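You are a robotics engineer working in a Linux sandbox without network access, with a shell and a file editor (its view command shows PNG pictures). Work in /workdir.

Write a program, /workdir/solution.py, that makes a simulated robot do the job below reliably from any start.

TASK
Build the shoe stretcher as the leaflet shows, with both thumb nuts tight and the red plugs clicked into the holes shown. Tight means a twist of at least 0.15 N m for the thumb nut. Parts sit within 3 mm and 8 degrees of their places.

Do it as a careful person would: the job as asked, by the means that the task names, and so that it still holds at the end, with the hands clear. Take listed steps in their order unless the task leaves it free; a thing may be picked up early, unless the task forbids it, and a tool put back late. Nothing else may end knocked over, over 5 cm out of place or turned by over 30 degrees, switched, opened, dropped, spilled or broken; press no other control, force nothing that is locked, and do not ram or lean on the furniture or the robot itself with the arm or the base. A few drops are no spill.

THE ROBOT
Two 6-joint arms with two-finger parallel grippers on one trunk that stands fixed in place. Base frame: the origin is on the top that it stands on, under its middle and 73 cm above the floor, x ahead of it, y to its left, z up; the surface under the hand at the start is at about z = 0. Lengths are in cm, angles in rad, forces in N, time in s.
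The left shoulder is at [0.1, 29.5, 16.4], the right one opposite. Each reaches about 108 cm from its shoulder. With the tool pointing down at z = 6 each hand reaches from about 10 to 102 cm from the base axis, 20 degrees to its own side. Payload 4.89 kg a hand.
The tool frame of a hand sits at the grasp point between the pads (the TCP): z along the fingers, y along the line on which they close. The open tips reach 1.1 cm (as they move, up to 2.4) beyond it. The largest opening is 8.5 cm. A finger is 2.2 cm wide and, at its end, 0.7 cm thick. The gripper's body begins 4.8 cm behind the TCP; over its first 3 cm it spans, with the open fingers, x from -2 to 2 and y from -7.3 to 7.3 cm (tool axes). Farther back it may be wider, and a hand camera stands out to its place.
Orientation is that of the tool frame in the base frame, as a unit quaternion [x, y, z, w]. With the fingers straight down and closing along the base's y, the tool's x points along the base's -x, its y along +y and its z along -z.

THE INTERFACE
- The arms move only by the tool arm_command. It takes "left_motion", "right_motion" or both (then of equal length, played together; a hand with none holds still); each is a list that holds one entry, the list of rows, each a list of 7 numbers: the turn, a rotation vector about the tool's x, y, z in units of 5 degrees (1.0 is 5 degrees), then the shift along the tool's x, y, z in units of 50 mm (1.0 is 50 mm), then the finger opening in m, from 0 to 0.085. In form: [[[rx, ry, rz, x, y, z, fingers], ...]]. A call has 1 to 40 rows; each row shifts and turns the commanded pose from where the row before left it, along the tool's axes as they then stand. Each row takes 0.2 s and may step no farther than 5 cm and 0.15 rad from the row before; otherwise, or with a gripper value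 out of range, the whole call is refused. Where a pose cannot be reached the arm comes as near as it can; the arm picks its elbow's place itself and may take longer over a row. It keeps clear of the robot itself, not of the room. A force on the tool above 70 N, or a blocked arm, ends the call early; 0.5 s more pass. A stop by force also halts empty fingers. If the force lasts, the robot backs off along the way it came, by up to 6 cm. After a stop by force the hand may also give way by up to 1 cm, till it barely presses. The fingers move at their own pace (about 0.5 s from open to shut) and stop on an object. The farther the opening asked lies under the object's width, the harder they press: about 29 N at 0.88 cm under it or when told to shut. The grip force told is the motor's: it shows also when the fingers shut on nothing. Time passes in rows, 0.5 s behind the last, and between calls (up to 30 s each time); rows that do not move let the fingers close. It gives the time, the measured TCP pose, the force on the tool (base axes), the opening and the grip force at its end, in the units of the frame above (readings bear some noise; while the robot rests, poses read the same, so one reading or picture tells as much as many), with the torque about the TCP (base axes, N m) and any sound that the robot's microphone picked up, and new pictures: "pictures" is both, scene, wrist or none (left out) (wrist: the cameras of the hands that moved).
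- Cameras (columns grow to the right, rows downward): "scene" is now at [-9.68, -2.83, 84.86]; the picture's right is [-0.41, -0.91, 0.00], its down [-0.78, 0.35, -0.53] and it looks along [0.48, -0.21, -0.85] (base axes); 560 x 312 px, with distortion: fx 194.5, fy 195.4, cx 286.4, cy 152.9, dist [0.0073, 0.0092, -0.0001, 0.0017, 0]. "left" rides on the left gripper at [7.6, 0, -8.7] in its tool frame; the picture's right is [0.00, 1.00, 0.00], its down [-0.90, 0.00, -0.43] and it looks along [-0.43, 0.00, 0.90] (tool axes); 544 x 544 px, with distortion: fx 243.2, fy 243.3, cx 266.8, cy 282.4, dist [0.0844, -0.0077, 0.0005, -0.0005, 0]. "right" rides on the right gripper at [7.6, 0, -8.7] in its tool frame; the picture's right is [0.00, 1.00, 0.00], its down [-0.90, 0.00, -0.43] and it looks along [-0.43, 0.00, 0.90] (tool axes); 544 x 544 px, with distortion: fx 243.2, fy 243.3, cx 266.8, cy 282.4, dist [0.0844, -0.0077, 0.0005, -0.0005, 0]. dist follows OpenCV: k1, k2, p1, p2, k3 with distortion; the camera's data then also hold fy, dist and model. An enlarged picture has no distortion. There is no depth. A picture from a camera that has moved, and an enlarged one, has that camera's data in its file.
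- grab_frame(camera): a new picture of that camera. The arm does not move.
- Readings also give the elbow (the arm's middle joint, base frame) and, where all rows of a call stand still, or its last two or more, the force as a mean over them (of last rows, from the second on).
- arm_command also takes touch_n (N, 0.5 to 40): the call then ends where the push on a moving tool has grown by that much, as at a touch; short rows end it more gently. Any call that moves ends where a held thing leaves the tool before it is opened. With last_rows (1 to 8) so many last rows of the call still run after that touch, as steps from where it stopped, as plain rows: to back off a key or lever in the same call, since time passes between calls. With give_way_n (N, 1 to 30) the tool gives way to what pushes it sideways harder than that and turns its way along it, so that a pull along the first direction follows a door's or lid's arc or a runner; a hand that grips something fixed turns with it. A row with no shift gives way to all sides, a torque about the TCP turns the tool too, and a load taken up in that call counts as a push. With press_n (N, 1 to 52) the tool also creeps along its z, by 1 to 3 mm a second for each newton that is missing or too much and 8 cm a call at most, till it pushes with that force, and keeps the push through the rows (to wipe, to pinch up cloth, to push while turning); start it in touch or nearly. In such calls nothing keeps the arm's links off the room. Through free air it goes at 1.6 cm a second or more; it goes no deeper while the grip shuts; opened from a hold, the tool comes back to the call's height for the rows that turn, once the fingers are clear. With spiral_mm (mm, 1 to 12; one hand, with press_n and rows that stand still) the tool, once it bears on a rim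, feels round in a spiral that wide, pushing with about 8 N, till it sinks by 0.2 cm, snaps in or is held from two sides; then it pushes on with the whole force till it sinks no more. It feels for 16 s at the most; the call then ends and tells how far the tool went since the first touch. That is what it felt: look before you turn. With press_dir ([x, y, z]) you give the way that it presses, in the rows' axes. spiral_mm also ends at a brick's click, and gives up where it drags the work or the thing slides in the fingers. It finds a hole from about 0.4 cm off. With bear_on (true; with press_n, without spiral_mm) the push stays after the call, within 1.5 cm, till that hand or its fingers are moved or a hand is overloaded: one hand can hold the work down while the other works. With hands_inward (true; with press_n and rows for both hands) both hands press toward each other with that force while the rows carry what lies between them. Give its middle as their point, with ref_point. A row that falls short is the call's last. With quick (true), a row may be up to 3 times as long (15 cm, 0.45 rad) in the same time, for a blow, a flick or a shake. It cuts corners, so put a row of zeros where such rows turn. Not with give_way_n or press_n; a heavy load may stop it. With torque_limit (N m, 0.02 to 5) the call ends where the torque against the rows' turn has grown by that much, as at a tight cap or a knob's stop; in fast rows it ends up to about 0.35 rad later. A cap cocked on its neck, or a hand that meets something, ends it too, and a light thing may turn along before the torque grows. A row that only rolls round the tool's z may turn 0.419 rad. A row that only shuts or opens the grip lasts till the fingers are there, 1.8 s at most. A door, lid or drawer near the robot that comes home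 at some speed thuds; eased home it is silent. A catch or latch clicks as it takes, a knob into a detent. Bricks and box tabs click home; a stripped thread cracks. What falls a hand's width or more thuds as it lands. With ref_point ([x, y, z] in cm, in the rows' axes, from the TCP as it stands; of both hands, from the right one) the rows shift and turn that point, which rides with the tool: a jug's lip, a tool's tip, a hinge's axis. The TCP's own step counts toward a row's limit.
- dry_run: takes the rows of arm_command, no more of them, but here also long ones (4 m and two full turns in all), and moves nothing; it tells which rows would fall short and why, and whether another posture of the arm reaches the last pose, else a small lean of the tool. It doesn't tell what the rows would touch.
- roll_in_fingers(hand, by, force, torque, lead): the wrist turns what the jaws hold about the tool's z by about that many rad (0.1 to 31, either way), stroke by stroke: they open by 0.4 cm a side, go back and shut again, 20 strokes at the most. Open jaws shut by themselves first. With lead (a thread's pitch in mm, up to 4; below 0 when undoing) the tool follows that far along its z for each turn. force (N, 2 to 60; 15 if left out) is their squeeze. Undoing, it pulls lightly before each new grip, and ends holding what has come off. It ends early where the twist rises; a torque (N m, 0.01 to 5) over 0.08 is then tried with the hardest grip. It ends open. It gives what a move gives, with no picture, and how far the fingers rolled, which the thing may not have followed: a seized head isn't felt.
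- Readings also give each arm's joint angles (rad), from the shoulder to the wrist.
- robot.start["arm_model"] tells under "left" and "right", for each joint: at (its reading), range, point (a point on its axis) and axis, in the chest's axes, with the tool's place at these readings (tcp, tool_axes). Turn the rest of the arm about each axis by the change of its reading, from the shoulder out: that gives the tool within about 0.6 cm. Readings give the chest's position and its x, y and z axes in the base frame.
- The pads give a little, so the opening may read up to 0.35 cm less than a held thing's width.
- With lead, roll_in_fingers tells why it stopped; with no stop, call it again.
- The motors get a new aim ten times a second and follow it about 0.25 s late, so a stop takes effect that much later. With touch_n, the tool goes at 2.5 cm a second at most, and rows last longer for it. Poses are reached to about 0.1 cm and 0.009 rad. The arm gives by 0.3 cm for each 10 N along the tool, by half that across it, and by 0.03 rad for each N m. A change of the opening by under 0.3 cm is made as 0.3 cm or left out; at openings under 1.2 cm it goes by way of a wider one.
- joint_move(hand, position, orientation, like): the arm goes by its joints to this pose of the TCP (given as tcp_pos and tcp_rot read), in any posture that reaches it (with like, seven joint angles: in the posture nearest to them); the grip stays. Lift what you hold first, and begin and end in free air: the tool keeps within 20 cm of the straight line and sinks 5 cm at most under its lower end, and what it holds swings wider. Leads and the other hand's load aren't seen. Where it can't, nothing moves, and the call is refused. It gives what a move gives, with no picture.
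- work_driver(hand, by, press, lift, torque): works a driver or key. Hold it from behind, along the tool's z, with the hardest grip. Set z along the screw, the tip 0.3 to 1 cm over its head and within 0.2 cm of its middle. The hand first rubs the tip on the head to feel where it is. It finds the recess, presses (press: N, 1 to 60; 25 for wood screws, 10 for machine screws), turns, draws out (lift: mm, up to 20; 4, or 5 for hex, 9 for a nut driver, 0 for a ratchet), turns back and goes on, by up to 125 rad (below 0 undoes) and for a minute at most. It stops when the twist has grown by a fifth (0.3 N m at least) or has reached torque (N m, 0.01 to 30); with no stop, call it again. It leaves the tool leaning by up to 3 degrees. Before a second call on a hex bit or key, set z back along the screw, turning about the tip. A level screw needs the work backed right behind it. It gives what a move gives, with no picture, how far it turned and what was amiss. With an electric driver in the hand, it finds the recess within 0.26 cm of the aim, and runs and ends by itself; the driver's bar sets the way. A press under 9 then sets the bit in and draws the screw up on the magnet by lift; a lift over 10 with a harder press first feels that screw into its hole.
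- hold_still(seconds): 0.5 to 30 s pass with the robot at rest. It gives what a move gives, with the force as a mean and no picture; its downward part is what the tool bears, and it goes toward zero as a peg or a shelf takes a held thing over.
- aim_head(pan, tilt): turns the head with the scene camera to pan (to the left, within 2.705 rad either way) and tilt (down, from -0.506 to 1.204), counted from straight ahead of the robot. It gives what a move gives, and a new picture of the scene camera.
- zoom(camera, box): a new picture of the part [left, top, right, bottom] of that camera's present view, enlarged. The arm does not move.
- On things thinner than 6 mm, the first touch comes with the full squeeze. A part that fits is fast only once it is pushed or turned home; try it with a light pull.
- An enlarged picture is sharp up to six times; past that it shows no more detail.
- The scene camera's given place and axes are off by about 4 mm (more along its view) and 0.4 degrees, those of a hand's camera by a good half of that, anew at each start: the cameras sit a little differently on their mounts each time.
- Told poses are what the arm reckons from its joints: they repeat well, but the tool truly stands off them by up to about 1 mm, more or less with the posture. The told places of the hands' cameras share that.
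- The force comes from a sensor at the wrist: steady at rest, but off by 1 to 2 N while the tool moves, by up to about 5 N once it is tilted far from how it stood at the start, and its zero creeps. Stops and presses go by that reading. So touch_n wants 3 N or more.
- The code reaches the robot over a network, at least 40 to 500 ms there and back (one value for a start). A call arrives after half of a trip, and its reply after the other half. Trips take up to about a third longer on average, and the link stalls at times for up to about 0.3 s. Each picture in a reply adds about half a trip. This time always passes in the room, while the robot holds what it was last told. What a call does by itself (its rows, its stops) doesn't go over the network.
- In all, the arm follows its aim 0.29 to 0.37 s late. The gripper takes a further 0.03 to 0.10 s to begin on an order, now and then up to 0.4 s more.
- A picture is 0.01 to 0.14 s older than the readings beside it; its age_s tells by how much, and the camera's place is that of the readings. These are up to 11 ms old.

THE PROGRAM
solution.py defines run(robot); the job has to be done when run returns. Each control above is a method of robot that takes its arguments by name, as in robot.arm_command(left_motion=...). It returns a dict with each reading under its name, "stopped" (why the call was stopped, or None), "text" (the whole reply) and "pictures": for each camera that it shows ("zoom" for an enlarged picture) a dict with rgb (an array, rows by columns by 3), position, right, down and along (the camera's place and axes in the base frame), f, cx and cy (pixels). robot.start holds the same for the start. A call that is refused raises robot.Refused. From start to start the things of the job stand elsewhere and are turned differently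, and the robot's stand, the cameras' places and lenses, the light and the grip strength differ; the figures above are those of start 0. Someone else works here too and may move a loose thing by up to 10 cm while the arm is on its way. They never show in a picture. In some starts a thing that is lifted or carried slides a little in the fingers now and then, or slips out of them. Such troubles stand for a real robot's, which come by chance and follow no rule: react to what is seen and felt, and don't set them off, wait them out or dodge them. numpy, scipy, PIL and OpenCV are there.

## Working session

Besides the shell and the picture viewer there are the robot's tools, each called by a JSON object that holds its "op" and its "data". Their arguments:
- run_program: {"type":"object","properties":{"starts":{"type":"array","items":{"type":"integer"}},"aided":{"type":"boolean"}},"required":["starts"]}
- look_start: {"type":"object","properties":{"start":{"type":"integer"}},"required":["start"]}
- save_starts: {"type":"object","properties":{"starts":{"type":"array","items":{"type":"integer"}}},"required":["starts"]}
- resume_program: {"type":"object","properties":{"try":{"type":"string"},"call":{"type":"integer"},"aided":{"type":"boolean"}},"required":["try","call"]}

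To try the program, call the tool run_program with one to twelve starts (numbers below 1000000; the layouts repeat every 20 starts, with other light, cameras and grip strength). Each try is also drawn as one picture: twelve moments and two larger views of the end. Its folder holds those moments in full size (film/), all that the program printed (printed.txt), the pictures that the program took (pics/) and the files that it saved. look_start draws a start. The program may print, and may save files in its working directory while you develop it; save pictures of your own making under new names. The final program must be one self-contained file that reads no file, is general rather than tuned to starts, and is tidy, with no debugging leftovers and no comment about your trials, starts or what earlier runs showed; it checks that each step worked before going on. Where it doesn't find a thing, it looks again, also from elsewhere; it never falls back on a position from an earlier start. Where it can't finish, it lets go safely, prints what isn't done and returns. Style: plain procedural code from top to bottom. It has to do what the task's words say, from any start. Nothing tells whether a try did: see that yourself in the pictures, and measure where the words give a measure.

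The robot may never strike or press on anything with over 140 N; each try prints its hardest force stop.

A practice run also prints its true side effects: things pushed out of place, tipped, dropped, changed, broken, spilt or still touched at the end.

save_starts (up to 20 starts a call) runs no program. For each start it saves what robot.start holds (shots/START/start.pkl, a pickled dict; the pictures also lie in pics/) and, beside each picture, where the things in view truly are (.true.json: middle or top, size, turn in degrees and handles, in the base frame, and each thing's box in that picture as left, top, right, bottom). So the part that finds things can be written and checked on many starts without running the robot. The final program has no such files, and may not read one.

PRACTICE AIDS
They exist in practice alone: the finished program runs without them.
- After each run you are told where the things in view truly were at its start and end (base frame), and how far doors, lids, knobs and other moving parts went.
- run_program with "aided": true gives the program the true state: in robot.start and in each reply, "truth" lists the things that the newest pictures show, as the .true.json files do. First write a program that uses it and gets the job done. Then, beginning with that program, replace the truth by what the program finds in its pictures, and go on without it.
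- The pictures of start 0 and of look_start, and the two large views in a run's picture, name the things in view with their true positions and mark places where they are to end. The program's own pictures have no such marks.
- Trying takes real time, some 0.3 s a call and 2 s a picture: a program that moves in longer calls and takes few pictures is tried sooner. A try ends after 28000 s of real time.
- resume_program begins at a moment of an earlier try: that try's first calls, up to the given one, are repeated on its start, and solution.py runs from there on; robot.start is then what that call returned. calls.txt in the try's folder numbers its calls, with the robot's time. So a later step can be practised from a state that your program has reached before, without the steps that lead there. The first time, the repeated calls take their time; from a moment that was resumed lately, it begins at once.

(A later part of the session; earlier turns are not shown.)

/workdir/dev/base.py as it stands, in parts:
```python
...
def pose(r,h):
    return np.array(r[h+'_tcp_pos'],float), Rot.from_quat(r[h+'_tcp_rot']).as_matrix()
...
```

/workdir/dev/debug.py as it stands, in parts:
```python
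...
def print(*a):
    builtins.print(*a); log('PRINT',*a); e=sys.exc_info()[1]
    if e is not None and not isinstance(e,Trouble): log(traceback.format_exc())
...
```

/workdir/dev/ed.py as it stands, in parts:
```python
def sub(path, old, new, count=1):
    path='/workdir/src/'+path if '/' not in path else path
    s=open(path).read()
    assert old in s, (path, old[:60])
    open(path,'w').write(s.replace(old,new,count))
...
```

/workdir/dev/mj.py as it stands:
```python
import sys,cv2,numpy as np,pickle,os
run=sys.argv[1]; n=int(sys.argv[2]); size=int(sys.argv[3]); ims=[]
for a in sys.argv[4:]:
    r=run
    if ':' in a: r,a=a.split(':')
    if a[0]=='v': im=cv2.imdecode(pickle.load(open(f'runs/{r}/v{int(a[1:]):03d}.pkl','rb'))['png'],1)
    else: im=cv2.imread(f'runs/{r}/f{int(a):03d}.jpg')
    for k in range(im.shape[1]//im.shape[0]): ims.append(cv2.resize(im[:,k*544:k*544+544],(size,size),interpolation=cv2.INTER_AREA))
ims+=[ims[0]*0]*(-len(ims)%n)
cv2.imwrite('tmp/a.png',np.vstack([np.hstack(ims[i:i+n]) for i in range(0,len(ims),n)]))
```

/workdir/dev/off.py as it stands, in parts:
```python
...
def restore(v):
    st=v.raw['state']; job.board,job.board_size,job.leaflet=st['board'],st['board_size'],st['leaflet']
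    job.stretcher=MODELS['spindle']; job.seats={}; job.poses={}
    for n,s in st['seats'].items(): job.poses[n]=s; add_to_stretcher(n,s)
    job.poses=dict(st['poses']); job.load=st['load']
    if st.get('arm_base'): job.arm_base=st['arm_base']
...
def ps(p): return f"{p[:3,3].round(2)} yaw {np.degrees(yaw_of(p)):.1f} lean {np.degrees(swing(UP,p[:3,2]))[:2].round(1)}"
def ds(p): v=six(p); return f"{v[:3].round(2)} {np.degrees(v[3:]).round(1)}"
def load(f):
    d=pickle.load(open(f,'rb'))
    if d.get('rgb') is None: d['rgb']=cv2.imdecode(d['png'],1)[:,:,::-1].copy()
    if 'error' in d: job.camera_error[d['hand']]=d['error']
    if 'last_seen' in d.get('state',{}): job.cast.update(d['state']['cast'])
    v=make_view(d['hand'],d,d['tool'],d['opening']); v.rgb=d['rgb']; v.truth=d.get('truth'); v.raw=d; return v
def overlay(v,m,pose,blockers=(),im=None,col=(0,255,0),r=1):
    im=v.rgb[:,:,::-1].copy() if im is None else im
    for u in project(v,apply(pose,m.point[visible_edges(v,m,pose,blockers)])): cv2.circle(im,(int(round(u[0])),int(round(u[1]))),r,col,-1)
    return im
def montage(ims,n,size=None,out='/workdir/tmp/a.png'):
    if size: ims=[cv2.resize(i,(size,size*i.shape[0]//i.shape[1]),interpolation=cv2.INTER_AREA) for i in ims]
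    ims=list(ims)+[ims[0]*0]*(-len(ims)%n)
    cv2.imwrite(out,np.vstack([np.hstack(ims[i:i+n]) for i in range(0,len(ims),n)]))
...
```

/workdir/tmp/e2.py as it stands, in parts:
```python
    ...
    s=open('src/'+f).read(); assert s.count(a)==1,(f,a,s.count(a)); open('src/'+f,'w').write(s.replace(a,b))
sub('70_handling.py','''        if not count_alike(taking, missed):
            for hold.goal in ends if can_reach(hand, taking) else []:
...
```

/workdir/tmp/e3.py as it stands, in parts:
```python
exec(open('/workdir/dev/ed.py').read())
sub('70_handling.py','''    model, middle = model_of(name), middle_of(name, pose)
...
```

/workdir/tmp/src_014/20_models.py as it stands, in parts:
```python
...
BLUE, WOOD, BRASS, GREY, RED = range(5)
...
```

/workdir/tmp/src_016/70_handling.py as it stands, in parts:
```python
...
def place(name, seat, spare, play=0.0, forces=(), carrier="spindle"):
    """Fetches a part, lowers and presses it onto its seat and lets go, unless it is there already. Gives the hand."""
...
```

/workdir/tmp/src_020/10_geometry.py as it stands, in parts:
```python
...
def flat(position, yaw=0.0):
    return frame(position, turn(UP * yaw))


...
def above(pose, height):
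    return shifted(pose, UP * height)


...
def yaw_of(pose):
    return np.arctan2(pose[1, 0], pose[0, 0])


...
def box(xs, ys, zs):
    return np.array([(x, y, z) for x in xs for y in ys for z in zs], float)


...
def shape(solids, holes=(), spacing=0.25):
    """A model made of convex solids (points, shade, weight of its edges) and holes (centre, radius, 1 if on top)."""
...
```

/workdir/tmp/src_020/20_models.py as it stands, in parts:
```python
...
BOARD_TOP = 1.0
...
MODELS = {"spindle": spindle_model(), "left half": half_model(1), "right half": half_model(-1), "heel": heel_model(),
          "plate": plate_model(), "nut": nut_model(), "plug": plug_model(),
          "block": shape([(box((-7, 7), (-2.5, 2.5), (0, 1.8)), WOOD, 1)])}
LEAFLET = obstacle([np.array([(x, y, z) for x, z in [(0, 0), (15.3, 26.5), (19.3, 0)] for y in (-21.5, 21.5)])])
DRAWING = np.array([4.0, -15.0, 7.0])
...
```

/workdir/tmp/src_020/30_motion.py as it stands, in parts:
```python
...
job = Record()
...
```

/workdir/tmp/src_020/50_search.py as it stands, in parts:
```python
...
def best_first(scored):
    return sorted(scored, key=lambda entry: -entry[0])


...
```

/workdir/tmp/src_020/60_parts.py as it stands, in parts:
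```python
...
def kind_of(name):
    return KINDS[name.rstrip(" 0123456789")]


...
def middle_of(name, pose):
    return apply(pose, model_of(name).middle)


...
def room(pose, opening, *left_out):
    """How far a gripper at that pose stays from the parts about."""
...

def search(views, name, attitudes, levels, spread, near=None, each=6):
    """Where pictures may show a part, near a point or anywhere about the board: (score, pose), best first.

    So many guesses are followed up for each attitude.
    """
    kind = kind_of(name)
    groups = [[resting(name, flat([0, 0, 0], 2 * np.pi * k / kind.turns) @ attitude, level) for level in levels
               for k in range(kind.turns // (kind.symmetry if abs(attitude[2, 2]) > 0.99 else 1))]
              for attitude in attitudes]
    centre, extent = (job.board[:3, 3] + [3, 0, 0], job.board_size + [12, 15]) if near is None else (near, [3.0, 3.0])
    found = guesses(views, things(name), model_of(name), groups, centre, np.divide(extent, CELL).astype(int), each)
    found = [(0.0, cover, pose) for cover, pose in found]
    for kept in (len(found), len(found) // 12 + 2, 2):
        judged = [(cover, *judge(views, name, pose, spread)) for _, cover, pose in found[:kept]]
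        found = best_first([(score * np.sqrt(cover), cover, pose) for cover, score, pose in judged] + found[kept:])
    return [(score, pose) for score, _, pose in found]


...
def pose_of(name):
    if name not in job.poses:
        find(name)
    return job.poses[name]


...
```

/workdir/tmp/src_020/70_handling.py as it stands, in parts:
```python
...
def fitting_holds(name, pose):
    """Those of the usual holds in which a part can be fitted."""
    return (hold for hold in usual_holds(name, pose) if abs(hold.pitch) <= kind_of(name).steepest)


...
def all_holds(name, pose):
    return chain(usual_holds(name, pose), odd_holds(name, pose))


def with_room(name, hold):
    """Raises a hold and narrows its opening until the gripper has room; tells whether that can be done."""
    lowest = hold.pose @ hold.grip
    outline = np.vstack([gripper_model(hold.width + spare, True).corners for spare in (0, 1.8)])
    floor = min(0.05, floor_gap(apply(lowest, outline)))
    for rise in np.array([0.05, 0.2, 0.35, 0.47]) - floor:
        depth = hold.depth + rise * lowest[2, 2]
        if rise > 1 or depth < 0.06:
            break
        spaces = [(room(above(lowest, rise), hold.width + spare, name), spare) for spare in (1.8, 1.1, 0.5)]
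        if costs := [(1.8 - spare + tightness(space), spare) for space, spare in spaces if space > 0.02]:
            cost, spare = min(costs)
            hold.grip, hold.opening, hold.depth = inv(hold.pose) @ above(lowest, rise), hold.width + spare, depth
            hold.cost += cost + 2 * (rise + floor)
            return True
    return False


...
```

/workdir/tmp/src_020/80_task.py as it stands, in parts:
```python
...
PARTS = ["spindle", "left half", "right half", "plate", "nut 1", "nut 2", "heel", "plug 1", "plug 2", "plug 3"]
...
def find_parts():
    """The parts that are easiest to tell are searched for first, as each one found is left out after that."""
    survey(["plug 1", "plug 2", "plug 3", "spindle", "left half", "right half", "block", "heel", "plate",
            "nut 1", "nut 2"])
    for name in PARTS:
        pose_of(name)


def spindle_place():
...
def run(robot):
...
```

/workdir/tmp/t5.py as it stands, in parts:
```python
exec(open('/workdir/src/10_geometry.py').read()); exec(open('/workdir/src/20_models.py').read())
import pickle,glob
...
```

View /workdir/tmp/a.png

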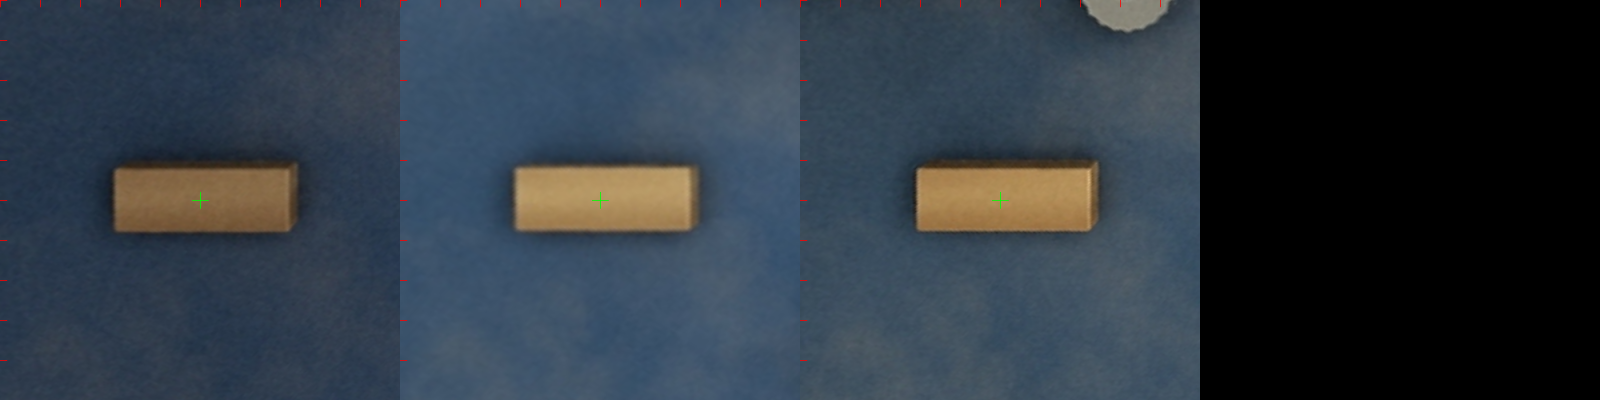

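```bash
cd /workdir && grep -n -B14 -A3 "falls short" runs/021_start603/log.txt | cut -c1-230 | tail -40; grep -n "v\[7[6-9]\|choose_hold\|PRINT" runs/021_start602/log.txt | cut -c1-220 | sed -n 1,60p
```

```text
950-== sight_seat right right half [2236s]
951-   #808 t1667 R 16  [34.15 -6.04 12.32] y73.7 F[1.47, -0.66, -3.36] T[0.28, 0.06, 0.09] w1.65 g28.5 
952-  fit203 v[200] spindle q 0.56 [27.36 -0.71  1.01] yaw -75.9 lean [-0.1  0.3] | moved [-0.13 -0.02  0.01] [-0.3 -0.   0.4] | true-fit [ 0.02 -0.16  0.04] yaw -76.0 tilt 0
953-  fit204 v[200] right half q 0.73 [25.34 -1.25  1.4 ] yaw -75.8 lean [0.  0.2] | moved [ 0.03 -0.01  0.02] [-0.2  0.1  0.1] | true-fit [ 0.1  -0.34  0.01] yaw -76.0 tilt 0
954-   <- sight_seat [27.4  -9.39  3.99] yaw 74.2 lean [ 0. -0.]
955-   #810 t1670 R 9  [ 26.97 -10.77   8.73] y74.4 F[1.12, -0.4, -2.86] T[0.26, 0.08, 0.1] w1.65 g28.3 
956-  fit205 v[201] plug q 0.64 [27.33 -9.41  6.5 ] yaw 74.6 lean [0.2 0.1] | moved [0.02 0.02 0.08] [-0.   0.1  0.4] | true-fit [-0.03 -0.09 -0.2 ] yaw -119.0 tilt 1
957-  fit206 v[201] plug q 0.65 [27.31 -9.48  6.47] yaw 74.5 lean [-4.3  1.4] | moved [0.01 0.02 0.08] [0.  0.2 0.3] | true-fit [-0.01 -0.04 -0.17] yaw -119.0 tilt 1
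958-   #812 t1672 R 3  [ 26.95 -10.81   8.21] y74.5 F[1.2, -0.9, -3.0] T[0.32, 0.07, 0.12] w1.65 g28.5 
959-      > right hand out of reach, approached as far as the arm can: row 1 (row 1: the arm would meet the robot's body; short by 0.4 cm and 0.035 rad)
960-   #813 t1674 R 3  [ 26.96 -10.81   8.21] y74.5 F[1.3, -0.8, -2.9] T[0.3, 0.08, 0.13] w1.65 g28.9 
961-      > right hand out of reach, approached as far as the arm can: row 1 (row 1: the arm would meet the robot's body; short by 0.4 cm and 0.035 rad)
962-   #814 t1675 R 3  [ 26.96 -10.81   8.21] y74.5 F[1.3, -0.8, -3.0] T[0.3, 0.08, 0.13] w1.65 g28.8 
963-      > right hand out of reach, approached as far as the arm can: row 1 (row 1: the arm would meet the robot's body; short by 0.4 cm and 0.035 rad)
964:PRINT fit_plug: the right arm falls short
965-== clear_hands [2252s]
966-== put_aside right [2252s]
967-   #815 t1677 R 5  [ 26.98 -10.8   12.26] y74.5 F[1.15, -0.88, -3.67] T[0.35, 0.1, 0.12] w1.65 g28.4 
117:   choose_hold fitting_holds right spindle at [15.04 -8.48  1.  ] yaw 135.3 lean [0. 0.] 1 goals (1s) -> tool [ 18.24 -11.64   4.02] yaw -44.7 lean [0. 0.] FLIP w 0.7 open 2.5 goal tool [25.89 -8.08  4.02] yaw 83.1 l
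132:PRINT lay_spindle: the spindle is not in the fingers
153:   choose_hold fitting_holds left left half at [24.02 21.69  1.  ] yaw -85.9 lean [-0. -0.] 1 goals (0s) -> tool [24.72 16.83  4.52] yaw 94.1 lean [-0. -0.] FLIP w 3.9 open 5.7 goal tool [ 27.81 -17.66   4.9 ] yaw 87
202:   choose_hold fitting_holds right right half at [ 26.95 -31.8    1.  ] yaw -141.5 lean [-0.  0.] 1 goals (1s) -> tool [ 23.21 -34.33   4.38] yaw 38.5 lean [-9.3 11.7] FLIP w 3.9 open 5.7 goal tool [ 22.94 -16.84   4
217:PRINT fit_half: the right half is not in the fingers
239:   choose_hold fitting_holds right right half at [ 19.49 -13.72   1.  ] yaw -99.5 lean [0. 0.] 1 goals (1s) -> tool [ 18.34 -18.49   4.52] yaw 80.5 lean [0. 0.] FLIP w 3.9 open 5.7 goal tool [ 22.77 -17.36   4.9 ] ya
283:   choose_hold fitting_holds right plate at [37.47 -2.98  1.7 ] yaw 89.9 lean [0. 0.] 2 goals (1s) -> tool [37.47 -2.98  3.72] yaw 179.9 lean [0. 0.] FLIP w 2.8 open 4.6 goal tool [ 25.76 -12.57   7.61] yaw 176.6 lea
301:PRINT FORCED DROP plate
303:PRINT fit_plate: the plate is not in the fingers
321:  jdg070 v[77] spindle q 0.62 [ 25.62 -12.57   1.02] yaw -93.3 lean [-0.1  1.5] | moved [-0.03 -0.05  0.02] [-1.5 -0.2  0.1] | true-fit [-0.06 -0.03  0.05] yaw -93.0 tilt 0
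325:  jdg071 v[78] plate q 0.92 [ 27.39 -18.71   4.06] yaw 87.1 lean [-0.  -0.1] | moved [ 0.04  0.01 -0.  ] [-0.1 -0.  -0. ] | true-fit [ 0.01  0.01 -0.01] yaw -93.0 tilt 0
326:   choose_hold fitting_holds right plate at [ 27.39 -18.71   4.06] yaw 87.1 lean [0. 0.] 2 goals (1s) -> None
331:  jdg072 v[79] plate q 0.90 [ 27.42 -18.65   4.06] yaw 87.3 lean [-0.  -0.1] | moved [ 0.06 -0.03 -0.  ] [-0.1  0.   0.2] | true-fit [-0.02 -0.05 -0.01] yaw -93.0 tilt 0
332:   choose_hold fitting_holds left plate at [ 27.42 -18.65   4.06] yaw 87.3 lean [-0. -0.] 2 goals (0s) -> None
336:   choose_hold all_holds right plate at [ 27.42 -18.65   4.06] yaw 87.3 lean [-0. -0.] 48 goals (11s) -> tool [ 27.45 -18.68   5.42] yaw 120.0 lean [ 0. -0.] FLIP w 6.1 open 7.9 goal tool [22.35 12.98  2.36] yaw -105
337:   choose_hold fitting_holds right plate at [32.35 12.95  1.  ] yaw 87.3 lean [ 0. -0.] 2 goals (0s) -> tool [32.35 12.95  3.43] yaw 177.3 lean [ 0. -0.] FLIP w 2.8 open 4.6 goal tool [ 25.7  -12.56   8.01] yaw 176.7
338:   choose_hold fitting_holds right plate at [32.35 12.95  1.  ] yaw 132.3 lean [0. 0.] 2 goals (0s) -> tool [32.35 12.95  3.43] yaw -137.7 lean [0. 0.] FLIP w 2.8 open 4.6 goal tool [ 25.7  -12.56   8.01] yaw 176.7 l
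339:   choose_hold fitting_holds right plate at [32.35 12.95  1.  ] yaw 177.3 lean [0. 0.] 2 goals (0s) -> tool [32.35 12.95  3.43] yaw -92.7 lean [0. 0.] FLIP w 2.8 open 4.6 goal tool [ 25.7  -12.56   8.01] yaw 176.7 le
340:   choose_hold fitting_holds right plate at [32.35 12.95  1.  ] yaw -137.7 lean [0. 0.] 2 goals (0s) -> tool [32.35 12.95  3.43] yaw -47.7 lean [0. 0.] FLIP w 2.8 open 4.6 goal tool [ 25.7  -12.56   8.01] yaw 176.7 l
341:   choose_hold fitting_holds right plate at [32.35 12.95  1.  ] yaw -92.7 lean [-0.  0.] 2 goals (1s) -> tool [32.35 12.95  3.43] yaw 177.3 lean [-0.  0.] FLIP w 2.8 open 4.6 goal tool [ 25.7  -12.56   8.01] yaw 176.
342:   choose_hold fitting_holds right plate at [32.35 12.95  1.  ] yaw -47.7 lean [-0. -0.] 2 goals (1s) -> tool [32.35 12.95  3.43] yaw -137.7 lean [-0. -0.] FLIP w 2.8 open 4.6 goal tool [ 25.7  -12.56   8.01] yaw 176
343:   choose_hold fitting_holds right plate at [32.35 12.95  1.  ] yaw -2.7 lean [-0. -0.] 2 goals (0s) -> tool [32.35 12.95  3.43] yaw -92.7 lean [-0. -0.] FLIP w 2.8 open 4.6 goal tool [ 25.7  -12.56   8.01] yaw 176.7
344:   choose_hold fitting_holds right plate at [32.35 12.95  1.  ] yaw 42.3 lean [-0. -0.] 2 goals (0s) -> tool [32.35 12.95  3.43] yaw -47.7 lean [-0. -0.] FLIP w 2.8 open 4.6 goal tool [ 25.7  -12.56   8.01] yaw 176.7
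347:   choose_hold fitting_holds right plate at [ 22.35 -39.05   1.  ] yaw 87.3 lean [ 0. -0.] 2 goals (1s) -> None
350:   choose_hold fitting_holds right plate at [ 22.35 -39.05   1.  ] yaw 132.3 lean [0. 0.] 2 goals (1s) -> None
353:   choose_hold fitting_holds right plate at [ 22.35 -39.05   1.  ] yaw 177.3 lean [0. 0.] 2 goals (1s) -> None
355:   choose_hold fitting_holds right plate at [ 22.35 -39.05   1.  ] yaw -137.7 lean [0. 0.] 2 goals (0s) -> None
358:   choose_hold fitting_holds right plate at [ 22.35 -39.05   1.  ] yaw -92.7 lean [-0.  0.] 2 goals (1s) -> None
361:   choose_hold fitting_holds right plate at [ 22.35 -39.05   1.  ] yaw -47.7 lean [-0. -0.] 2 goals (1s) -> None
364:   choose_hold fitting_holds right plate at [ 22.35 -39.05   1.  ] yaw -2.7 lean [-0. -0.] 2 goals (1s) -> None
366:   choose_hold fitting_holds right plate at [ 22.35 -39.05   1.  ] yaw 42.3 lean [-0. -0.] 2 goals (0s) -> None
367:   choose_hold fitting_holds right plate at [27.35 12.95  1.  ] yaw 87.3 lean [ 0. -0.] 2 goals (0s) -> tool [27.35 12.95  3.43] yaw 177.3 lean [ 0. -0.] FLIP w 2.8 open 4.6 goal tool [ 25.7  -12.56   8.01] yaw 176.7
368:   choose_hold fitting_holds right plate at [27.35 12.95  1.  ] yaw 132.3 lean [0. 0.] 2 goals (0s) -> tool [27.35 12.95  3.43] yaw -137.7 lean [0. 0.] FLIP w 2.8 open 4.6 goal tool [ 25.7  -12.56   8.01] yaw 176.7 l
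373:   choose_hold all_holds right plate at [ 27.38 -18.76   4.06] yaw 87.1 lean [-0. -0.] 10 goals (9s) -> tool [ 27.4  -18.78   5.42] yaw 120.0 lean [ 0. -0.] FLIP w 6.1 open 7.9 goal tool [32.37 12.98  2.36] yaw -149.
381:PRINT fit_plate: the plate is not in the fingers
404:   choose_hold fitting_holds right plate at [ 26.78 -18.95   4.06] yaw 72.6 lean [-0.  0.] 2 goals (0s) -> None
410:   choose_hold fitting_holds left plate at [ 26.81 -18.87   4.06] yaw 72.8 lean [-0.  0.] 2 goals (1s) -> None
413:   choose_hold all_holds right plate at [ 26.81 -18.87   4.06] yaw 72.8 lean [-0.  0.] 48 goals (14s) -> tool [ 26.83 -18.9    5.41] yaw -75.0 lean [-0.  0.] FLIP w 6.1 open 7.9 goal tool [22.34 12.92  2.36] yaw -120
414:   choose_hold fitting_holds right plate at [32.35 12.95  1.  ] yaw 72.8 lean [ 0. -0.] 2 goals (0s) -> tool [32.35 12.95  3.43] yaw 162.8 lean [ 0. -0.] FLIP w 2.8 open 4.6 goal tool [ 25.11 -12.6    8.01] yaw 174.0
415:   choose_hold fitting_holds right plate at [32.35 12.95  1.  ] yaw 117.8 lean [0. 0.] 2 goals (0s) -> tool [32.35 12.95  3.43] yaw -152.2 lean [0. 0.] FLIP w 2.8 open 4.6 goal tool [ 25.11 -12.6    8.01] yaw 174.0 l
416:   choose_hold fitting_holds right plate at [32.35 12.95  1.  ] yaw 162.8 lean [0. 0.] 2 goals (0s) -> tool [32.35 12.95  3.43] yaw -107.2 lean [0. 0.] FLIP w 2.8 open 4.6 goal tool [ 25.11 -12.6    8.01] yaw 174.0 l
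417:   choose_hold fitting_holds right plate at [32.35 12.95  1.  ] yaw -152.2 lean [0. 0.] 2 goals (0s) -> tool [32.35 12.95  3.43] yaw -62.2 lean [0. 0.] FLIP w 2.8 open 4.6 goal tool [ 25.11 -12.6    8.01] yaw 174.0 l
418:   choose_hold fitting_holds right plate at [32.35 12.95  1.  ] yaw -107.2 lean [-0.  0.] 2 goals (0s) -> tool [32.35 12.95  3.43] yaw 162.8 lean [-0.  0.] FLIP w 2.8 open 4.6 goal tool [ 25.11 -12.6    8.01] yaw 174
419:   choose_hold fitting_holds right plate at [32.35 12.95  1.  ] yaw -62.2 lean [-0.  0.] 2 goals (0s) -> tool [32.35 12.95  3.43] yaw -152.2 lean [-0. -0.] FLIP w 2.8 open 4.6 goal tool [ 25.11 -12.6    8.01] yaw 174
420:   choose_hold fitting_holds right plate at [32.35 12.95  1.  ] yaw -17.2 lean [-0. -0.] 2 goals (0s) -> tool [32.35 12.95  3.43] yaw -107.2 lean [-0. -0.] FLIP w 2.8 open 4.6 goal tool [ 25.11 -12.6    8.01] yaw 174
421:   choose_hold fitting_holds right plate at [32.35 12.95  1.  ] yaw 27.8 lean [-0. -0.] 2 goals (0s) -> tool [32.35 12.95  3.43] yaw -62.2 lean [-0. -0.] FLIP w 2.8 open 4.6 goal tool [ 25.11 -12.6    8.01] yaw 174.0
424:   choose_hold fitting_holds right plate at [ 22.35 -39.05   1.  ] yaw 72.8 lean [ 0. -0.] 2 goals (0s) -> None
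427:   choose_hold fitting_holds right plate at [ 22.35 -39.05   1.  ] yaw 117.8 lean [0. 0.] 2 goals (0s) -> None
430:   choose_hold fitting_holds right plate at [ 22.35 -39.05   1.  ] yaw 162.8 lean [0. 0.] 2 goals (0s) -> None
433:   choose_hold fitting_holds right plate at [ 22.35 -39.05   1.  ] yaw -152.2 lean [0. 0.] 2 goals (0s) -> None
436:   choose_hold fitting_holds right plate at [ 22.35 -39.05   1.  ] yaw -107.2 lean [-0.  0.] 2 goals (0s) -> None
439:   choose_hold fitting_holds right plate at [ 22.35 -39.05   1.  ] yaw -62.2 lean [-0.  0.] 2 goals (0s) -> None
442:   choose_hold fitting_holds right plate at [ 22.35 -39.05   1.  ] yaw -17.2 lean [-0. -0.] 2 goals (0s) -> None
445:   choose_hold fitting_holds right plate at [ 22.35 -39.05   1.  ] yaw 27.8 lean [-0. -0.] 2 goals (0s) -> None
446:   choose_hold fitting_holds right plate at [27.35 12.95  1.  ] yaw 72.8 lean [ 0. -0.] 2 goals (0s) -> tool [27.35 12.95  3.43] yaw 162.8 lean [ 0. -0.] FLIP w 2.8 open 4.6 goal tool [ 25.11 -12.6    8.01] yaw 174.0
447:   choose_hold fitting_holds right plate at [27.35 12.95  1.  ] yaw 117.8 lean [0. 0.] 2 goals (0s) -> tool [27.35 12.95  3.43] yaw -152.2 lean [0. 0.] FLIP w 2.8 open 4.6 goal tool [ 25.11 -12.6    8.01] yaw 174.0 l
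452:   choose_hold all_holds right plate at [ 26.77 -18.95   4.06] yaw 72.6 lean [-0.  0.] 10 goals (13s) -> tool [ 26.79 -18.98   5.41] yaw -75.0 lean [ 0. -0.] FLIP w 6.1 open 7.9 goal tool [32.34 12.92  2.36] yaw -119
460:PRINT fit_plate: the plate is not in the fingers
484:   choose_hold fitting_holds right plate at [ 26.04 -19.65   4.02] yaw 39.3 lean [-0. -0.] 2 goals (1s) -> tool [ 26.04 -19.65   6.35] yaw 129.3 lean [-0. -0.] FLIP w 2.8 open 3.9 goal tool [ 25.26 -12.51   7.91] yaw
492:PRINT fit_plate: the plate is not in the fingers
```

```bash
cd /workdir && sed -n 483,620p runs/021_start602/log.txt | grep -v "choose_hold fitting_holds right plate at \[[23][27]\.35\|dry\|22.35 -39" | cut -c1-230 | head -90
```

```text
  jdg091 v[102] plate q 0.88 [ 26.04 -19.65   4.02] yaw 39.3 lean [-0.1 -0. ] | moved [-0.    0.01 -0.  ] [-0.1  0.  -0.1] | true-fit [0.06 0.05 0.03] yaw -141.0 tilt 0
   choose_hold fitting_holds right plate at [ 26.04 -19.65   4.02] yaw 39.3 lean [-0. -0.] 2 goals (1s) -> tool [ 26.04 -19.65   6.35] yaw 129.3 lean [-0. -0.] FLIP w 2.8 open 3.9 goal tool [ 25.26 -12.51   7.91] yaw 174.8 lean [-
   #424 t561 R 14  [ 26.09 -19.64  12.34] y-50.7 F[0.09, -0.28, -0.39] T[0.03, 0.02, 0.01] w3.89 g0.0 
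   #425 t564 R 12 {'touch_n': 8} [ 26.04 -19.72   7.4 ] y-50.7 F[-0.06, -0.37, 0.05] T[0.01, 0.0, 0.02] w3.89 g0.0 
  jdg092 v[102, 103] plate q 0.87 [ 26.05 -19.67   4.14] yaw -140.7 lean [0.3 0.6] | moved [0.01 0.01 0.11] [-0.6 -0.3  0. ] | true-fit [ 0.05  0.07 -0.09] yaw -141.0 tilt 0
  jdg093 v[103] plate q 0.90 [ 26.06 -19.7    4.09] yaw -140.7 lean [0.2 0.4] | moved [ 0.01  0.03 -0.05] [0.2 0.1 0. ] | true-fit [ 0.04  0.1  -0.04] yaw -141.0 tilt 0
   #427 t566 R 3  [ 26.09 -19.65   7.49] y-50.7 F[-0.28, -0.48, -0.38] T[0.04, -0.05, 0.0] w3.89 g0.1 
   #428 t567 R 5 {'touch_n': 6} [ 25.97 -19.66   6.49] y-50.7 F[-0.19, -0.43, -0.02] T[0.02, -0.01, 0.0] w3.89 g0.0 
   #429 t568 R 1  [ 26.   -19.65   6.69] y-50.7 F[-1.58, -1.5, 5.6] T[-0.02, 0.01, 0.03] w1.61 g0.0 
PRINT fit_plate: the plate is not in the fingers
== clear_hands [792s]
   #430 t570 R 6  [ 25.97 -19.64  12.11] y-50.7 F[-0.23, -0.37, -0.51] T[0.01, 0.03, 0.0] w1.61 g0.0 
== fit_plate [795s]
== find plate [795s]
   #432 t573 R 11  [ 36.09 -13.63  21.95] y-0.4 F[-0.41, -1.24, 0.17] T[0.12, -0.07, -0.08] w1.61 g0.1 
  jdg094 v[105] spindle q 0.55 [ 25.25 -12.5    0.99] yaw -95.0 lean [-0.   0.3] | moved [-0.01 -0.02 -0.01] [-0.3 -0.   0.2] | true-fit [0.04 0.01 0.06] yaw -95.0 tilt 0
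   #436 t576 R 8  [ 36.1  -25.74  22.05] y0.1 F[-0.49, -1.54, 0.09] T[0.07, -0.07, -0.06] w1.61 g0.1 
  jdg095 v[107] spindle q 0.54 [ 25.33 -12.45   1.  ] yaw -95.0 lean [-0.1  0.3] | moved [-0.05  0.07 -0.  ] [-0.3 -0.1  0. ] | true-fit [-0.04 -0.04  0.06] yaw -95.0 tilt 0
  search v[104, 106] plate (1s): 0.73 [ 26.27 -19.65   4.13] yaw 43.4 lean [ 2.7 -6.3] ; 0.73 [ 26.27 -19.65   4.13] yaw 43.4 lean [ 2.7 -6.3] ; 0.23 [ 24.73 -20.16   4.4 ] yaw -4.4 lean [ -7.5 -12.5]  | true-fit [ 0.05  0.06 -0.0
  best096 v[104, 106] plate q 0.73 [ 26.27 -19.65   4.13] yaw 43.4 lean [ 2.7 -6.3] | moved [-0. -0.  0.] [-0.  0. -0.] | true-fit [ 0.05  0.06 -0.08] yaw -138.0 tilt 0
   #440 t580 R 8  [ 33.26 -16.81  16.54] y21.6 F[0.1, -0.29, -0.56] T[0.11, -0.03, 0.03] w1.61 g0.1 
   #443 t582 R 7  [ 24.71 -20.14  14.36] y21.5 F[-0.36, -0.64, -0.55] T[0.06, 0.02, 0.02] w1.61 g0.0 
   #446 t586 R 13  [ 26.21 -21.19  14.44] y90.2 F[-0.3, -0.25, -0.36] T[0.02, -0.05, 0.01] w1.61 g0.1 
  search v[108, 109, 110] plate (2s): 0.80 [ 26.26 -19.64   4.11] yaw 42.4 lean [-1.1  1.6] ; 0.80 [ 26.26 -19.64   4.11] yaw 42.4 lean [-1.1  1.6] ; 0.73 [ 26.26 -19.64   4.11] yaw 42.4 lean [-1.1  1.6]  | true-fit [ 0.04  0.04 -
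  best097 v[108, 109, 110] plate q 0.80 [ 26.26 -19.64   4.11] yaw 42.4 lean [-1.1  1.6] | moved [-0.  0.  0.] [ 0.  0. -0.] | true-fit [ 0.04  0.04 -0.06] yaw -138.0 tilt 0
== inspect right spindle [815s]
   #449 t591 R 11  [31.49 -5.37 16.25] y37.4 F[-0.15, -0.32, -0.47] T[0.1, -0.06, 0.0] w1.61 g0.1 
  jdg098 v[111] spindle q 0.59 [ 25.28 -12.5    1.01] yaw -95.1 lean [-0.3  0.7] | moved [ 0.06 -0.06  0.01] [-0.7 -0.3 -0.1] | true-fit [-0.02  0.    0.06] yaw -95.0 tilt 0
== take right plate [820s]
== inspect right plate [820s]
   #452 t593 R 7  [ 33.26 -16.82  16.55] y21.6 F[-0.14, -0.83, -0.24] T[-0.04, -0.02, 0.0] w1.61 g0.1 
  jdg099 v[112] plate q 0.89 [ 26.27 -19.59   4.11] yaw 42.3 lean [-0.1 -0. ] | moved [ 0.04  0.02 -0.  ] [-0.1  0.  -0.1] | true-fit [ 0.03 -0.01 -0.06] yaw -138.0 tilt 0
   choose_hold fitting_holds right plate at [ 26.27 -19.59   4.11] yaw 42.3 lean [-0. -0.] 2 goals (1s) -> tool [ 26.27 -19.59   6.43] yaw -47.7 lean [-0. -0.] FLIP w 2.8 open 3.9 goal tool [ 25.31 -12.48   7.91] yaw 174.9 lean [-
   #456 t599 R 19  [ 26.3  -19.62  12.31] y131.9 F[0.05, -0.61, -0.38] T[0.1, 0.02, 0.01] w3.89 g0.0 
   #457 t602 R 12 {'touch_n': 8} [ 26.24 -19.61   7.56] y132.4 F[-0.2, -0.75, -0.34] T[0.09, -0.04, 0.01] w3.89 g0.1 
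  jdg100 v[112, 113] plate q 0.80 [ 26.25 -19.61   4.06] yaw 42.2 lean [-2.5  2.9] | moved [-0.03  0.   -0.05] [ 0.   3.8 -0.2] | true-fit [ 0.04  0.01 -0.01] yaw -138.0 tilt 0
  jdg101 v[113] plate q 0.84 [ 26.18 -19.59   3.96] yaw 42.3 lean [-1.9  3.1] | moved [-0.04  0.06 -0.1 ] [ 0.6 -0.3  0.1] | true-fit [ 0.11 -0.01  0.09] yaw -138.0 tilt 0
   #459 t603 R 3  [ 26.26 -19.6    7.38] y132.5 F[-0.15, -0.81, -0.16] T[0.08, -0.03, 0.01] w3.89 g0.1 
   #460 t605 R 4 {'touch_n': 6} [ 26.24 -19.59   6.41] y132.5 F[0.24, -0.3, -0.26] T[0.03, 0.02, 0.01] w3.89 g0.0 
   #461 t606 R 1  [ 26.23 -19.6    6.44] y132.5 F[0.04, -0.52, 0.77] T[0.01, 0.08, 0.01] w2.81 g45.0 
   #462 t608 R 6  [ 26.28 -19.56   7.87] y132.5 F[-0.68, -0.6, -1.09] T[0.06, -0.07, 0.0] w2.81 g44.8 
   #463 t610 R 5  [ 26.28 -19.55  12.34] y132.5 F[-0.41, -0.54, -0.97] T[0.03, -0.04, -0.01] w2.81 g44.9 
  fit102 v[114] plate q 0.85 [ 26.26 -19.61   9.98] yaw 42.4 lean [-0.2 -0.1] | moved [-0.06 -0.01 -0.01] [-0.3  0.   0.3] | true-fit [ 0.04  0.01 -0.13] yaw -138.0 tilt 0
   <- take [ 25.31 -12.48   5.58] yaw -95.1 lean [-0.  0.]
== put_on right spindle [850s]
== sight_seat right spindle [851s]
   #467 t610 R 22  [ 26.28 -19.55  12.35] y132.5 F[-0.1, -0.6, -0.9] T[0.05, 0.01, -0.01] w1.61 g0.0 stopped in row 1 (right hand): the held thing left the tool
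PRINT fit_plate: the plate is not in the fingers
== clear_hands [852s]
PRINT GAVE UP fit_plate
PRINT Stopped, as end. Not fitted: plate, nut 1, nut 2, heel, plug 1, plug 2, plug 3.
   #468 t612 L 3  [41.05 17.99 62.93] y-0.0 F[0.23, -0.08, -0.04] T[0.02, 0.02, 0.02] w6.05 g0.1 
   #469 t617 R 22  [ 41.   -18.05  62.97] y-0.0 F[-0.69, -0.4, -0.06] T[-0.01, -0.04, 0.01] w1.61 g0.1 
```

```bash
cd /workdir && cat > tmp/p602.py <<'E'
exec(open('/workdir/dev/off.py').read())
v=load('runs/021_start602/v078.pkl'); restore(v)
p=job.poses['plate']; print(ps(p), ds(inv(job.poses['spindle'])@p))
p=flat([27.39,-18.71,4.06],np.radians(87.1))
for h in fitting_holds('plate',p):
    lowest=h.pose@h.grip
    print(round(h.pitch,2),[ [round(room(above(lowest,r),h.width+s,'plate'),2) for s in (1.8,1.1,0.5,0)] for r in (0,0.15,0.3,0.42)])
montage([overlay(v,MODELS['plate'],p)],1)
E
OMP_NUM_THREADS=1 python tmp/p602.py
```

```text
[ 27.4  -18.76   4.06] yaw 87.1 lean [-0. -0.] [6.09 2.05 3.06] [  -0.     0.  -179.6]
-0.26 [[np.float64(-0.68), np.float64(-0.58), np.float64(-0.6), np.float64(-0.62)], [np.float64(-0.56), np.float64(-0.58), np.float64(-0.6), np.float64(-0.5)], [np.float64(-0.56), np.float64(-0.58), np.float64(-0.6), np.float64(-0.5)], [np.float64(-0.56), np.float64(-0.58), np.float64(-0.55), np.float64(-0.45)]]
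0.0 [[np.float64(-0.85), np.float64(-0.73), np.float64(-0.62), np.float64(-0.51)], [np.float64(-0.73), np.float64(-0.61), np.float64(-0.49), np.float64(-0.39)], [np.float64(-0.6), np.float64(-0.48), np.float64(-0.37), np.float64(-0.26)], [np.float64(-0.5), np.float64(-0.38), np.float64(-0.27), np.float64(-0.16)]]
0.26 [[np.float64(-1.15), np.float64(-1.03), np.float64(-0.77), np.float64(-0.62)], [np.float64(-1.03), np.float64(-0.9), np.float64(-0.77), np.float64(-0.52)], [np.float64(-0.9), np.float64(-0.78), np.float64(-0.66), np.float64(-0.52)], [np.float64(-0.8), np.float64(-0.68), np.float64(-0.56), np.float64(-0.46)]]
-0.26 [[np.float64(-1.15), np.float64(-1.03), np.float64(-0.77), np.float64(-0.62)], [np.float64(-1.03), np.float64(-0.9), np.float64(-0.77), np.float64(-0.52)], [np.float64(-0.9), np.float64(-0.78), np.float64(-0.66), np.float64(-0.52)], [np.float64(-0.8), np.float64(-0.68), np.float64(-0.56), np.float64(-0.46)]]
0.0 [[np.float64(-0.85), np.float64(-0.73), np.float64(-0.62), np.float64(-0.51)], [np.float64(-0.73), np.float64(-0.61), np.float64(-0.49), np.float64(-0.39)], [np.float64(-0.6), np.float64(-0.48), np.float64(-0.37), np.float64(-0.26)], [np.float64(-0.5), np.float64(-0.38), np.float64(-0.27), np.float64(-0.16)]]
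0.26 [[np.float64(-0.68), np.float64(-0.58), np.float64(-0.6), np.float64(-0.62)], [np.float64(-0.56), np.float64(-0.58), np.float64(-0.6), np.float64(-0.5)], [np.float64(-0.56), np.float64(-0.58), np.float64(-0.6), np.float64(-0.5)], [np.float64(-0.56), np.float64(-0.58), np.float64(-0.55), np.float64(-0.45)]]
```

View /workdir/tmp/a.png

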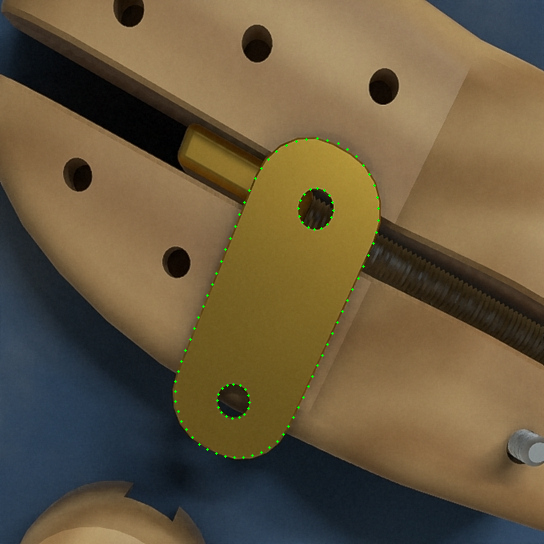

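```bash
cd /workdir && python - <<'E'
exec(open('dev/ed.py').read())
sub('20_models.py','''          "block": shape([(box((-7, 7), (-2.5, 2.5), (0, 1.8)), WOOD, 1)])}
''','''          "block": shape([(box((-7, 7), (-2.5, 2.5), (0, 1.8)), WOOD, 1)]),
          "stand": shape([(box((-0.8, 0.8), (-2.2, 2.2), (0, 0.7)), WOOD, 1)])}
''') if False else None
import subprocess
print(subprocess.run('grep -n "\\"block\\"" src/*.py',shell=True,capture_output=True,text=True).stdout)
E
```

```text
src/20_models.py:81:          "block": shape([(box((-7, 7), (-2.5, 2.5), (0, 1.8)), WOOD, 1)])}
src/60_parts.py:50:    "block": Record(symmetry=2, turns=48, level=BOARD_TOP)}
src/80_task.py:11:    survey(["plug 1", "plug 2", "plug 3", "spindle", "left half", "right half", "block", "heel", "plate",
```

```bash
cd /workdir && python - <<'E'
exec(open('dev/ed.py').read())
sub('20_models.py','''(0, 1.8)), WOOD, 1)])}
''','''(0, 1.8)), WOOD, 1)]),
          "stand": shape([(box((-0.8, 0.8), (-2.2, 2.2), (0, 0.7)), WOOD, 1)])}
''')
sub('60_parts.py','''    "block": Record(symmetry=2, turns=48, level=BOARD_TOP)}''','''    "block": Record(symmetry=2, turns=48, level=BOARD_TOP),
    "stand": Record(symmetry=2, turns=24, level=BOARD_TOP)}''')
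sub('80_task.py','''    for name in PARTS:
        pose_of(name)
''','''    for name in PARTS:
        pose_of(name)
    job.poses["stand"] = flat([*pose_of("plate")[:2, 3], BOARD_TOP], yaw_of(pose_of("plate")))
''')
sub('60_parts.py','''def search(views, name,''','''def is_taken(name, pose):
    """Whether a like part is already fitted at that place."""
    return "spindle" in job.poses and any(
        norm(middle_of(fitted, job.poses["spindle"] @ seat) - middle_of(name, pose)) < 1.2
        for fitted, seat in job.seats.items() if kind_of(fitted) is kind_of(name))


def search(views, name,''')
sub('60_parts.py','''        found = best_first([(score * np.sqrt(cover), cover, pose) for cover, score, pose in judged] + found[kept:])
''','''        scored = [(score * np.sqrt(cover), cover, pose) for cover, score, pose in judged if not is_taken(name, pose)]
        found = best_first(scored + found[kept:])
''')
sub('70_handling.py','''    for rise in np.array([0.05, 0.2, 0.35, 0.47]) - floor:
        depth = hold.depth + rise * lowest[2, 2]
        if rise > 1 or depth < 0.06:
            break
''','''    for rise in np.array([0.05, 0.2, 0.35, 0.47, 0.6]) - floor:
        depth = hold.depth + rise * lowest[2, 2]
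        if rise > 1 or depth < 0.06:
            break
        if room(above(lowest, rise), hold.width, name) < 0.02:
            continue
''')
E
cat > tmp/p602.py <<'E'
exec(open('/workdir/dev/off.py').read())
v=load('runs/021_start602/v078.pkl'); restore(v)
p=flat([27.39,-18.71,4.06],np.radians(87.1))
t=time.time()
r=[]
for h in all_holds('plate',p):
    if with_room('plate',h): r.append((h.cost,h))
print(time.time()-t)
for c,h in sorted(r,key=lambda a:a[0])[:8]: print(round(c,2),ps(h.pose@h.grip),h.width,h.opening,round(h.depth,2))
E
OMP_NUM_THREADS=1 python tmp/p602.py; grep -n "find nut 2" -A40 runs/021_start611/log.txt | grep "search" | cut -c1-200 | head
```

```text
2.8518500328063965
3.75 [ 27.19 -18.08   5.9 ] yaw -75.0 lean [-0.  0.] 6.4 8.200000000000001 0.15
3.76 [ 27.19 -18.08   5.9 ] yaw 105.0 lean [-0.  0.] 6.4 8.200000000000001 0.15
4.78 [ 27.65 -19.41   5.9 ] yaw 105.0 lean [-0.  0.] 6.4 8.200000000000001 0.15
4.79 [ 27.65 -19.41   5.9 ] yaw -75.0 lean [-0.  0.] 6.4 8.200000000000001 0.15
378-  search v[83, 85] nut 2 (2s): 0.38 [15.73 -9.68  0.92] yaw -130.8 lean [ 74.9 -33.6] ; 0.35 [15.74 -9.68  0.93] yaw -151.6 lean [ 75.  -33.1] ; 0.27 [ 15.89 -10.58   0.68] yaw 117.0 lean [-35.5 -
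383-  search v[87, 88, 89] nut 2 (4s): 0.32 [15.81 -9.49  1.1 ] yaw 54.3 lean [-76.3  45.5] FLIP ; 0.16 [14.86 -9.62 -0.21] yaw -76.2 lean [36.8 13.8] ; 0.16 [ 16.05 -11.02   0.57] yaw 157.3 lean [-37
385-  search v[87, 88, 89] nut 2 (9s): 0.35 [15.79 -9.54  1.15] yaw -54.3 lean [ 75.7 -46.9] ; 0.35 [15.79 -9.54  1.14] yaw -54.7 lean [ 75.7 -46.5] ; 0.31 [15.81 -9.49  1.09] yaw 117.2 lean [-76.4  4
391-  search v[90, 91, 92] nut 2 (3s): 0.28 [ 30.35 -13.18   3.96] yaw 43.6 lean [-17.8  85.6] ; 0.27 [ 32.12 -13.12   3.48] yaw -160.8 lean [ 18.9 -85. ] ; 0.25 [ 30.41 -13.53   3.73] yaw 8.7 lean [-
393-  search v[90, 91, 92] nut 2 (8s): 0.28 [ 30.35 -13.18   3.96] yaw 43.6 lean [-17.8  85.6] ; 0.26 [ 32.12 -13.07   3.23] yaw -155.6 lean [ 19.1 -86.6] ; 0.25 [ 30.41 -13.53   3.73] yaw 8.7 lean [-
400-  search v[93, 95] nut 2 (2s): 0.37 [ 20.78 -32.71   3.03] yaw 175.5 lean [  1.7 -77.9] FLIP ; 0.37 [ 21.28 -30.8    1.98] yaw -44.7 lean [25.3 13.2] ; 0.34 [ 21.4  -32.42   3.07] yaw 50.3 lean [-
535-  search v[130] spindle (2s): 0.40 [35.22 19.98  1.21] yaw -67.2 lean [-0.2 -0.4] ; 0.34 [35.22 19.98  1.2 ] yaw -67.2 lean [-0.2 -0.4] ; 0.12 [35.64 20.21  1.16] yaw -62.8 lean [-1.5  2.9]  | tru
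536-  search v[132] spindle (2s): 0.44 [35.23 20.03  1.16] yaw -67.2 lean [-0.1 -0.4] ; 0.36 [35.23 20.02  1.16] yaw -67.2 lean [-0.1 -0.4] ; 0.07 [33.67 22.23  1.35] yaw -64.4 lean [-2.2  2.1]  | tru
537-  search v[129, 130] nut 2 (2s): 0.11 [43.25 11.18  1.06] yaw -143.2 lean [80.4  0.3] ; 0.10 [42.93  9.07  0.06] yaw 0.0 lean [-9.2 15. ] ; 0.10 [42.93  9.07  0.06] yaw 0.0 lean [-9.2 15. ]  | tru
542-  search v[133, 134, 135] nut 2 (0s):  
```

```bash
cd /workdir && sed -n 376,402p runs/021_start611/log.txt | grep "best\|search" | cut -c1-260; python dev/mj.py 021_start611 3 500 v87 v88 v89
```

```text
  search v[83, 85] nut 2 (2s): 0.38 [15.73 -9.68  0.92] yaw -130.8 lean [ 74.9 -33.6] ; 0.35 [15.74 -9.68  0.93] yaw -151.6 lean [ 75.  -33.1] ; 0.27 [ 15.89 -10.58   0.68] yaw 117.0 lean [-35.5 -17.2]  | true-fit [-0.04  0.11  0.08] yaw 149.0 tilt 90
  best087 v[83, 85] nut q 0.38 [15.73 -9.68  0.92] yaw -130.8 lean [ 74.9 -33.6] | moved [-0. -0. -0.] [ 0. -0. -0.] | true-fit [-0.04  0.11  0.08] yaw 149.0 tilt 90
  search v[87, 88, 89] nut 2 (4s): 0.32 [15.81 -9.49  1.1 ] yaw 54.3 lean [-76.3  45.5] FLIP ; 0.16 [14.86 -9.62 -0.21] yaw -76.2 lean [36.8 13.8] ; 0.16 [ 16.05 -11.02   0.57] yaw 157.3 lean [-37.3 -52.8]  | true-fit [-0.05 -0.11  0.01] yaw 149.0 tilt 90
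  best088 v[87, 88, 89] nut q 0.32 [15.81 -9.49  1.1 ] yaw 54.3 lean [-76.3  45.5] FLIP | moved [0. 0. 0.] [ 0.  0. -0.] | true-fit [-0.05 -0.11  0.01] yaw 149.0 tilt 90
  search v[87, 88, 89] nut 2 (9s): 0.35 [15.79 -9.54  1.15] yaw -54.3 lean [ 75.7 -46.9] ; 0.35 [15.79 -9.54  1.14] yaw -54.7 lean [ 75.7 -46.5] ; 0.31 [15.81 -9.49  1.09] yaw 117.2 lean [-76.4  45.5] FLIP  | true-fit [-0.02 -0.06 -0.06] yaw 149.0 tilt 90
  best089 v[87, 88, 89] nut q 0.35 [15.79 -9.54  1.15] yaw -54.3 lean [ 75.7 -46.9] | moved [ 0.  0. -0.] [ 0. -0. -0.] | true-fit [-0.02 -0.06 -0.06] yaw 149.0 tilt 90
  search v[90, 91, 92] nut 2 (3s): 0.28 [ 30.35 -13.18   3.96] yaw 43.6 lean [-17.8  85.6] ; 0.27 [ 32.12 -13.12   3.48] yaw -160.8 lean [ 18.9 -85. ] ; 0.25 [ 30.41 -13.53   3.73] yaw 8.7 lean [-17.8  85.8]  | true-fit [-0.13 10.34  3.21] yaw -37.0 tilt 0
  best090 v[90, 91, 92] nut q 0.28 [ 30.35 -13.18   3.96] yaw 43.6 lean [-17.8  85.6] | moved [-0.  0. -0.] [ 0. -0. -0.] | true-fit [-0.13 10.34  3.21] yaw -37.0 tilt 0
  search v[90, 91, 92] nut 2 (8s): 0.28 [ 30.35 -13.18   3.96] yaw 43.6 lean [-17.8  85.6] ; 0.26 [ 32.12 -13.07   3.23] yaw -155.6 lean [ 19.1 -86.6] ; 0.25 [ 30.41 -13.53   3.73] yaw 8.7 lean [-17.8  85.8]  | true-fit [-0.13 10.34  3.21] yaw -37.0 tilt 0
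  best091 v[90, 91, 92] nut q 0.28 [ 30.35 -13.18   3.96] yaw 43.6 lean [-17.8  85.6] | moved [-0.  0. -0.] [ 0. -0. -0.] | true-fit [-0.13 10.34  3.21] yaw -37.0 tilt 0
  search v[93, 95] nut 2 (2s): 0.37 [ 20.78 -32.71   3.03] yaw 175.5 lean [  1.7 -77.9] FLIP ; 0.37 [ 21.28 -30.8    1.98] yaw -44.7 lean [25.3 13.2] ; 0.34 [ 21.4  -32.42   3.07] yaw 50.3 lean [-45.3  19.8]  | true-fit [-6.06 22.49 -1.78] yaw 149.0 tilt 90
  best094 v[93, 95] nut q 0.37 [ 20.78 -32.71   3.03] yaw 175.5 lean [  1.7 -77.9] FLIP | moved [0. 0. 0.] [-0. -0. -0.] | true-fit [-6.06 22.49 -1.78] yaw 149.0 tilt 90
```

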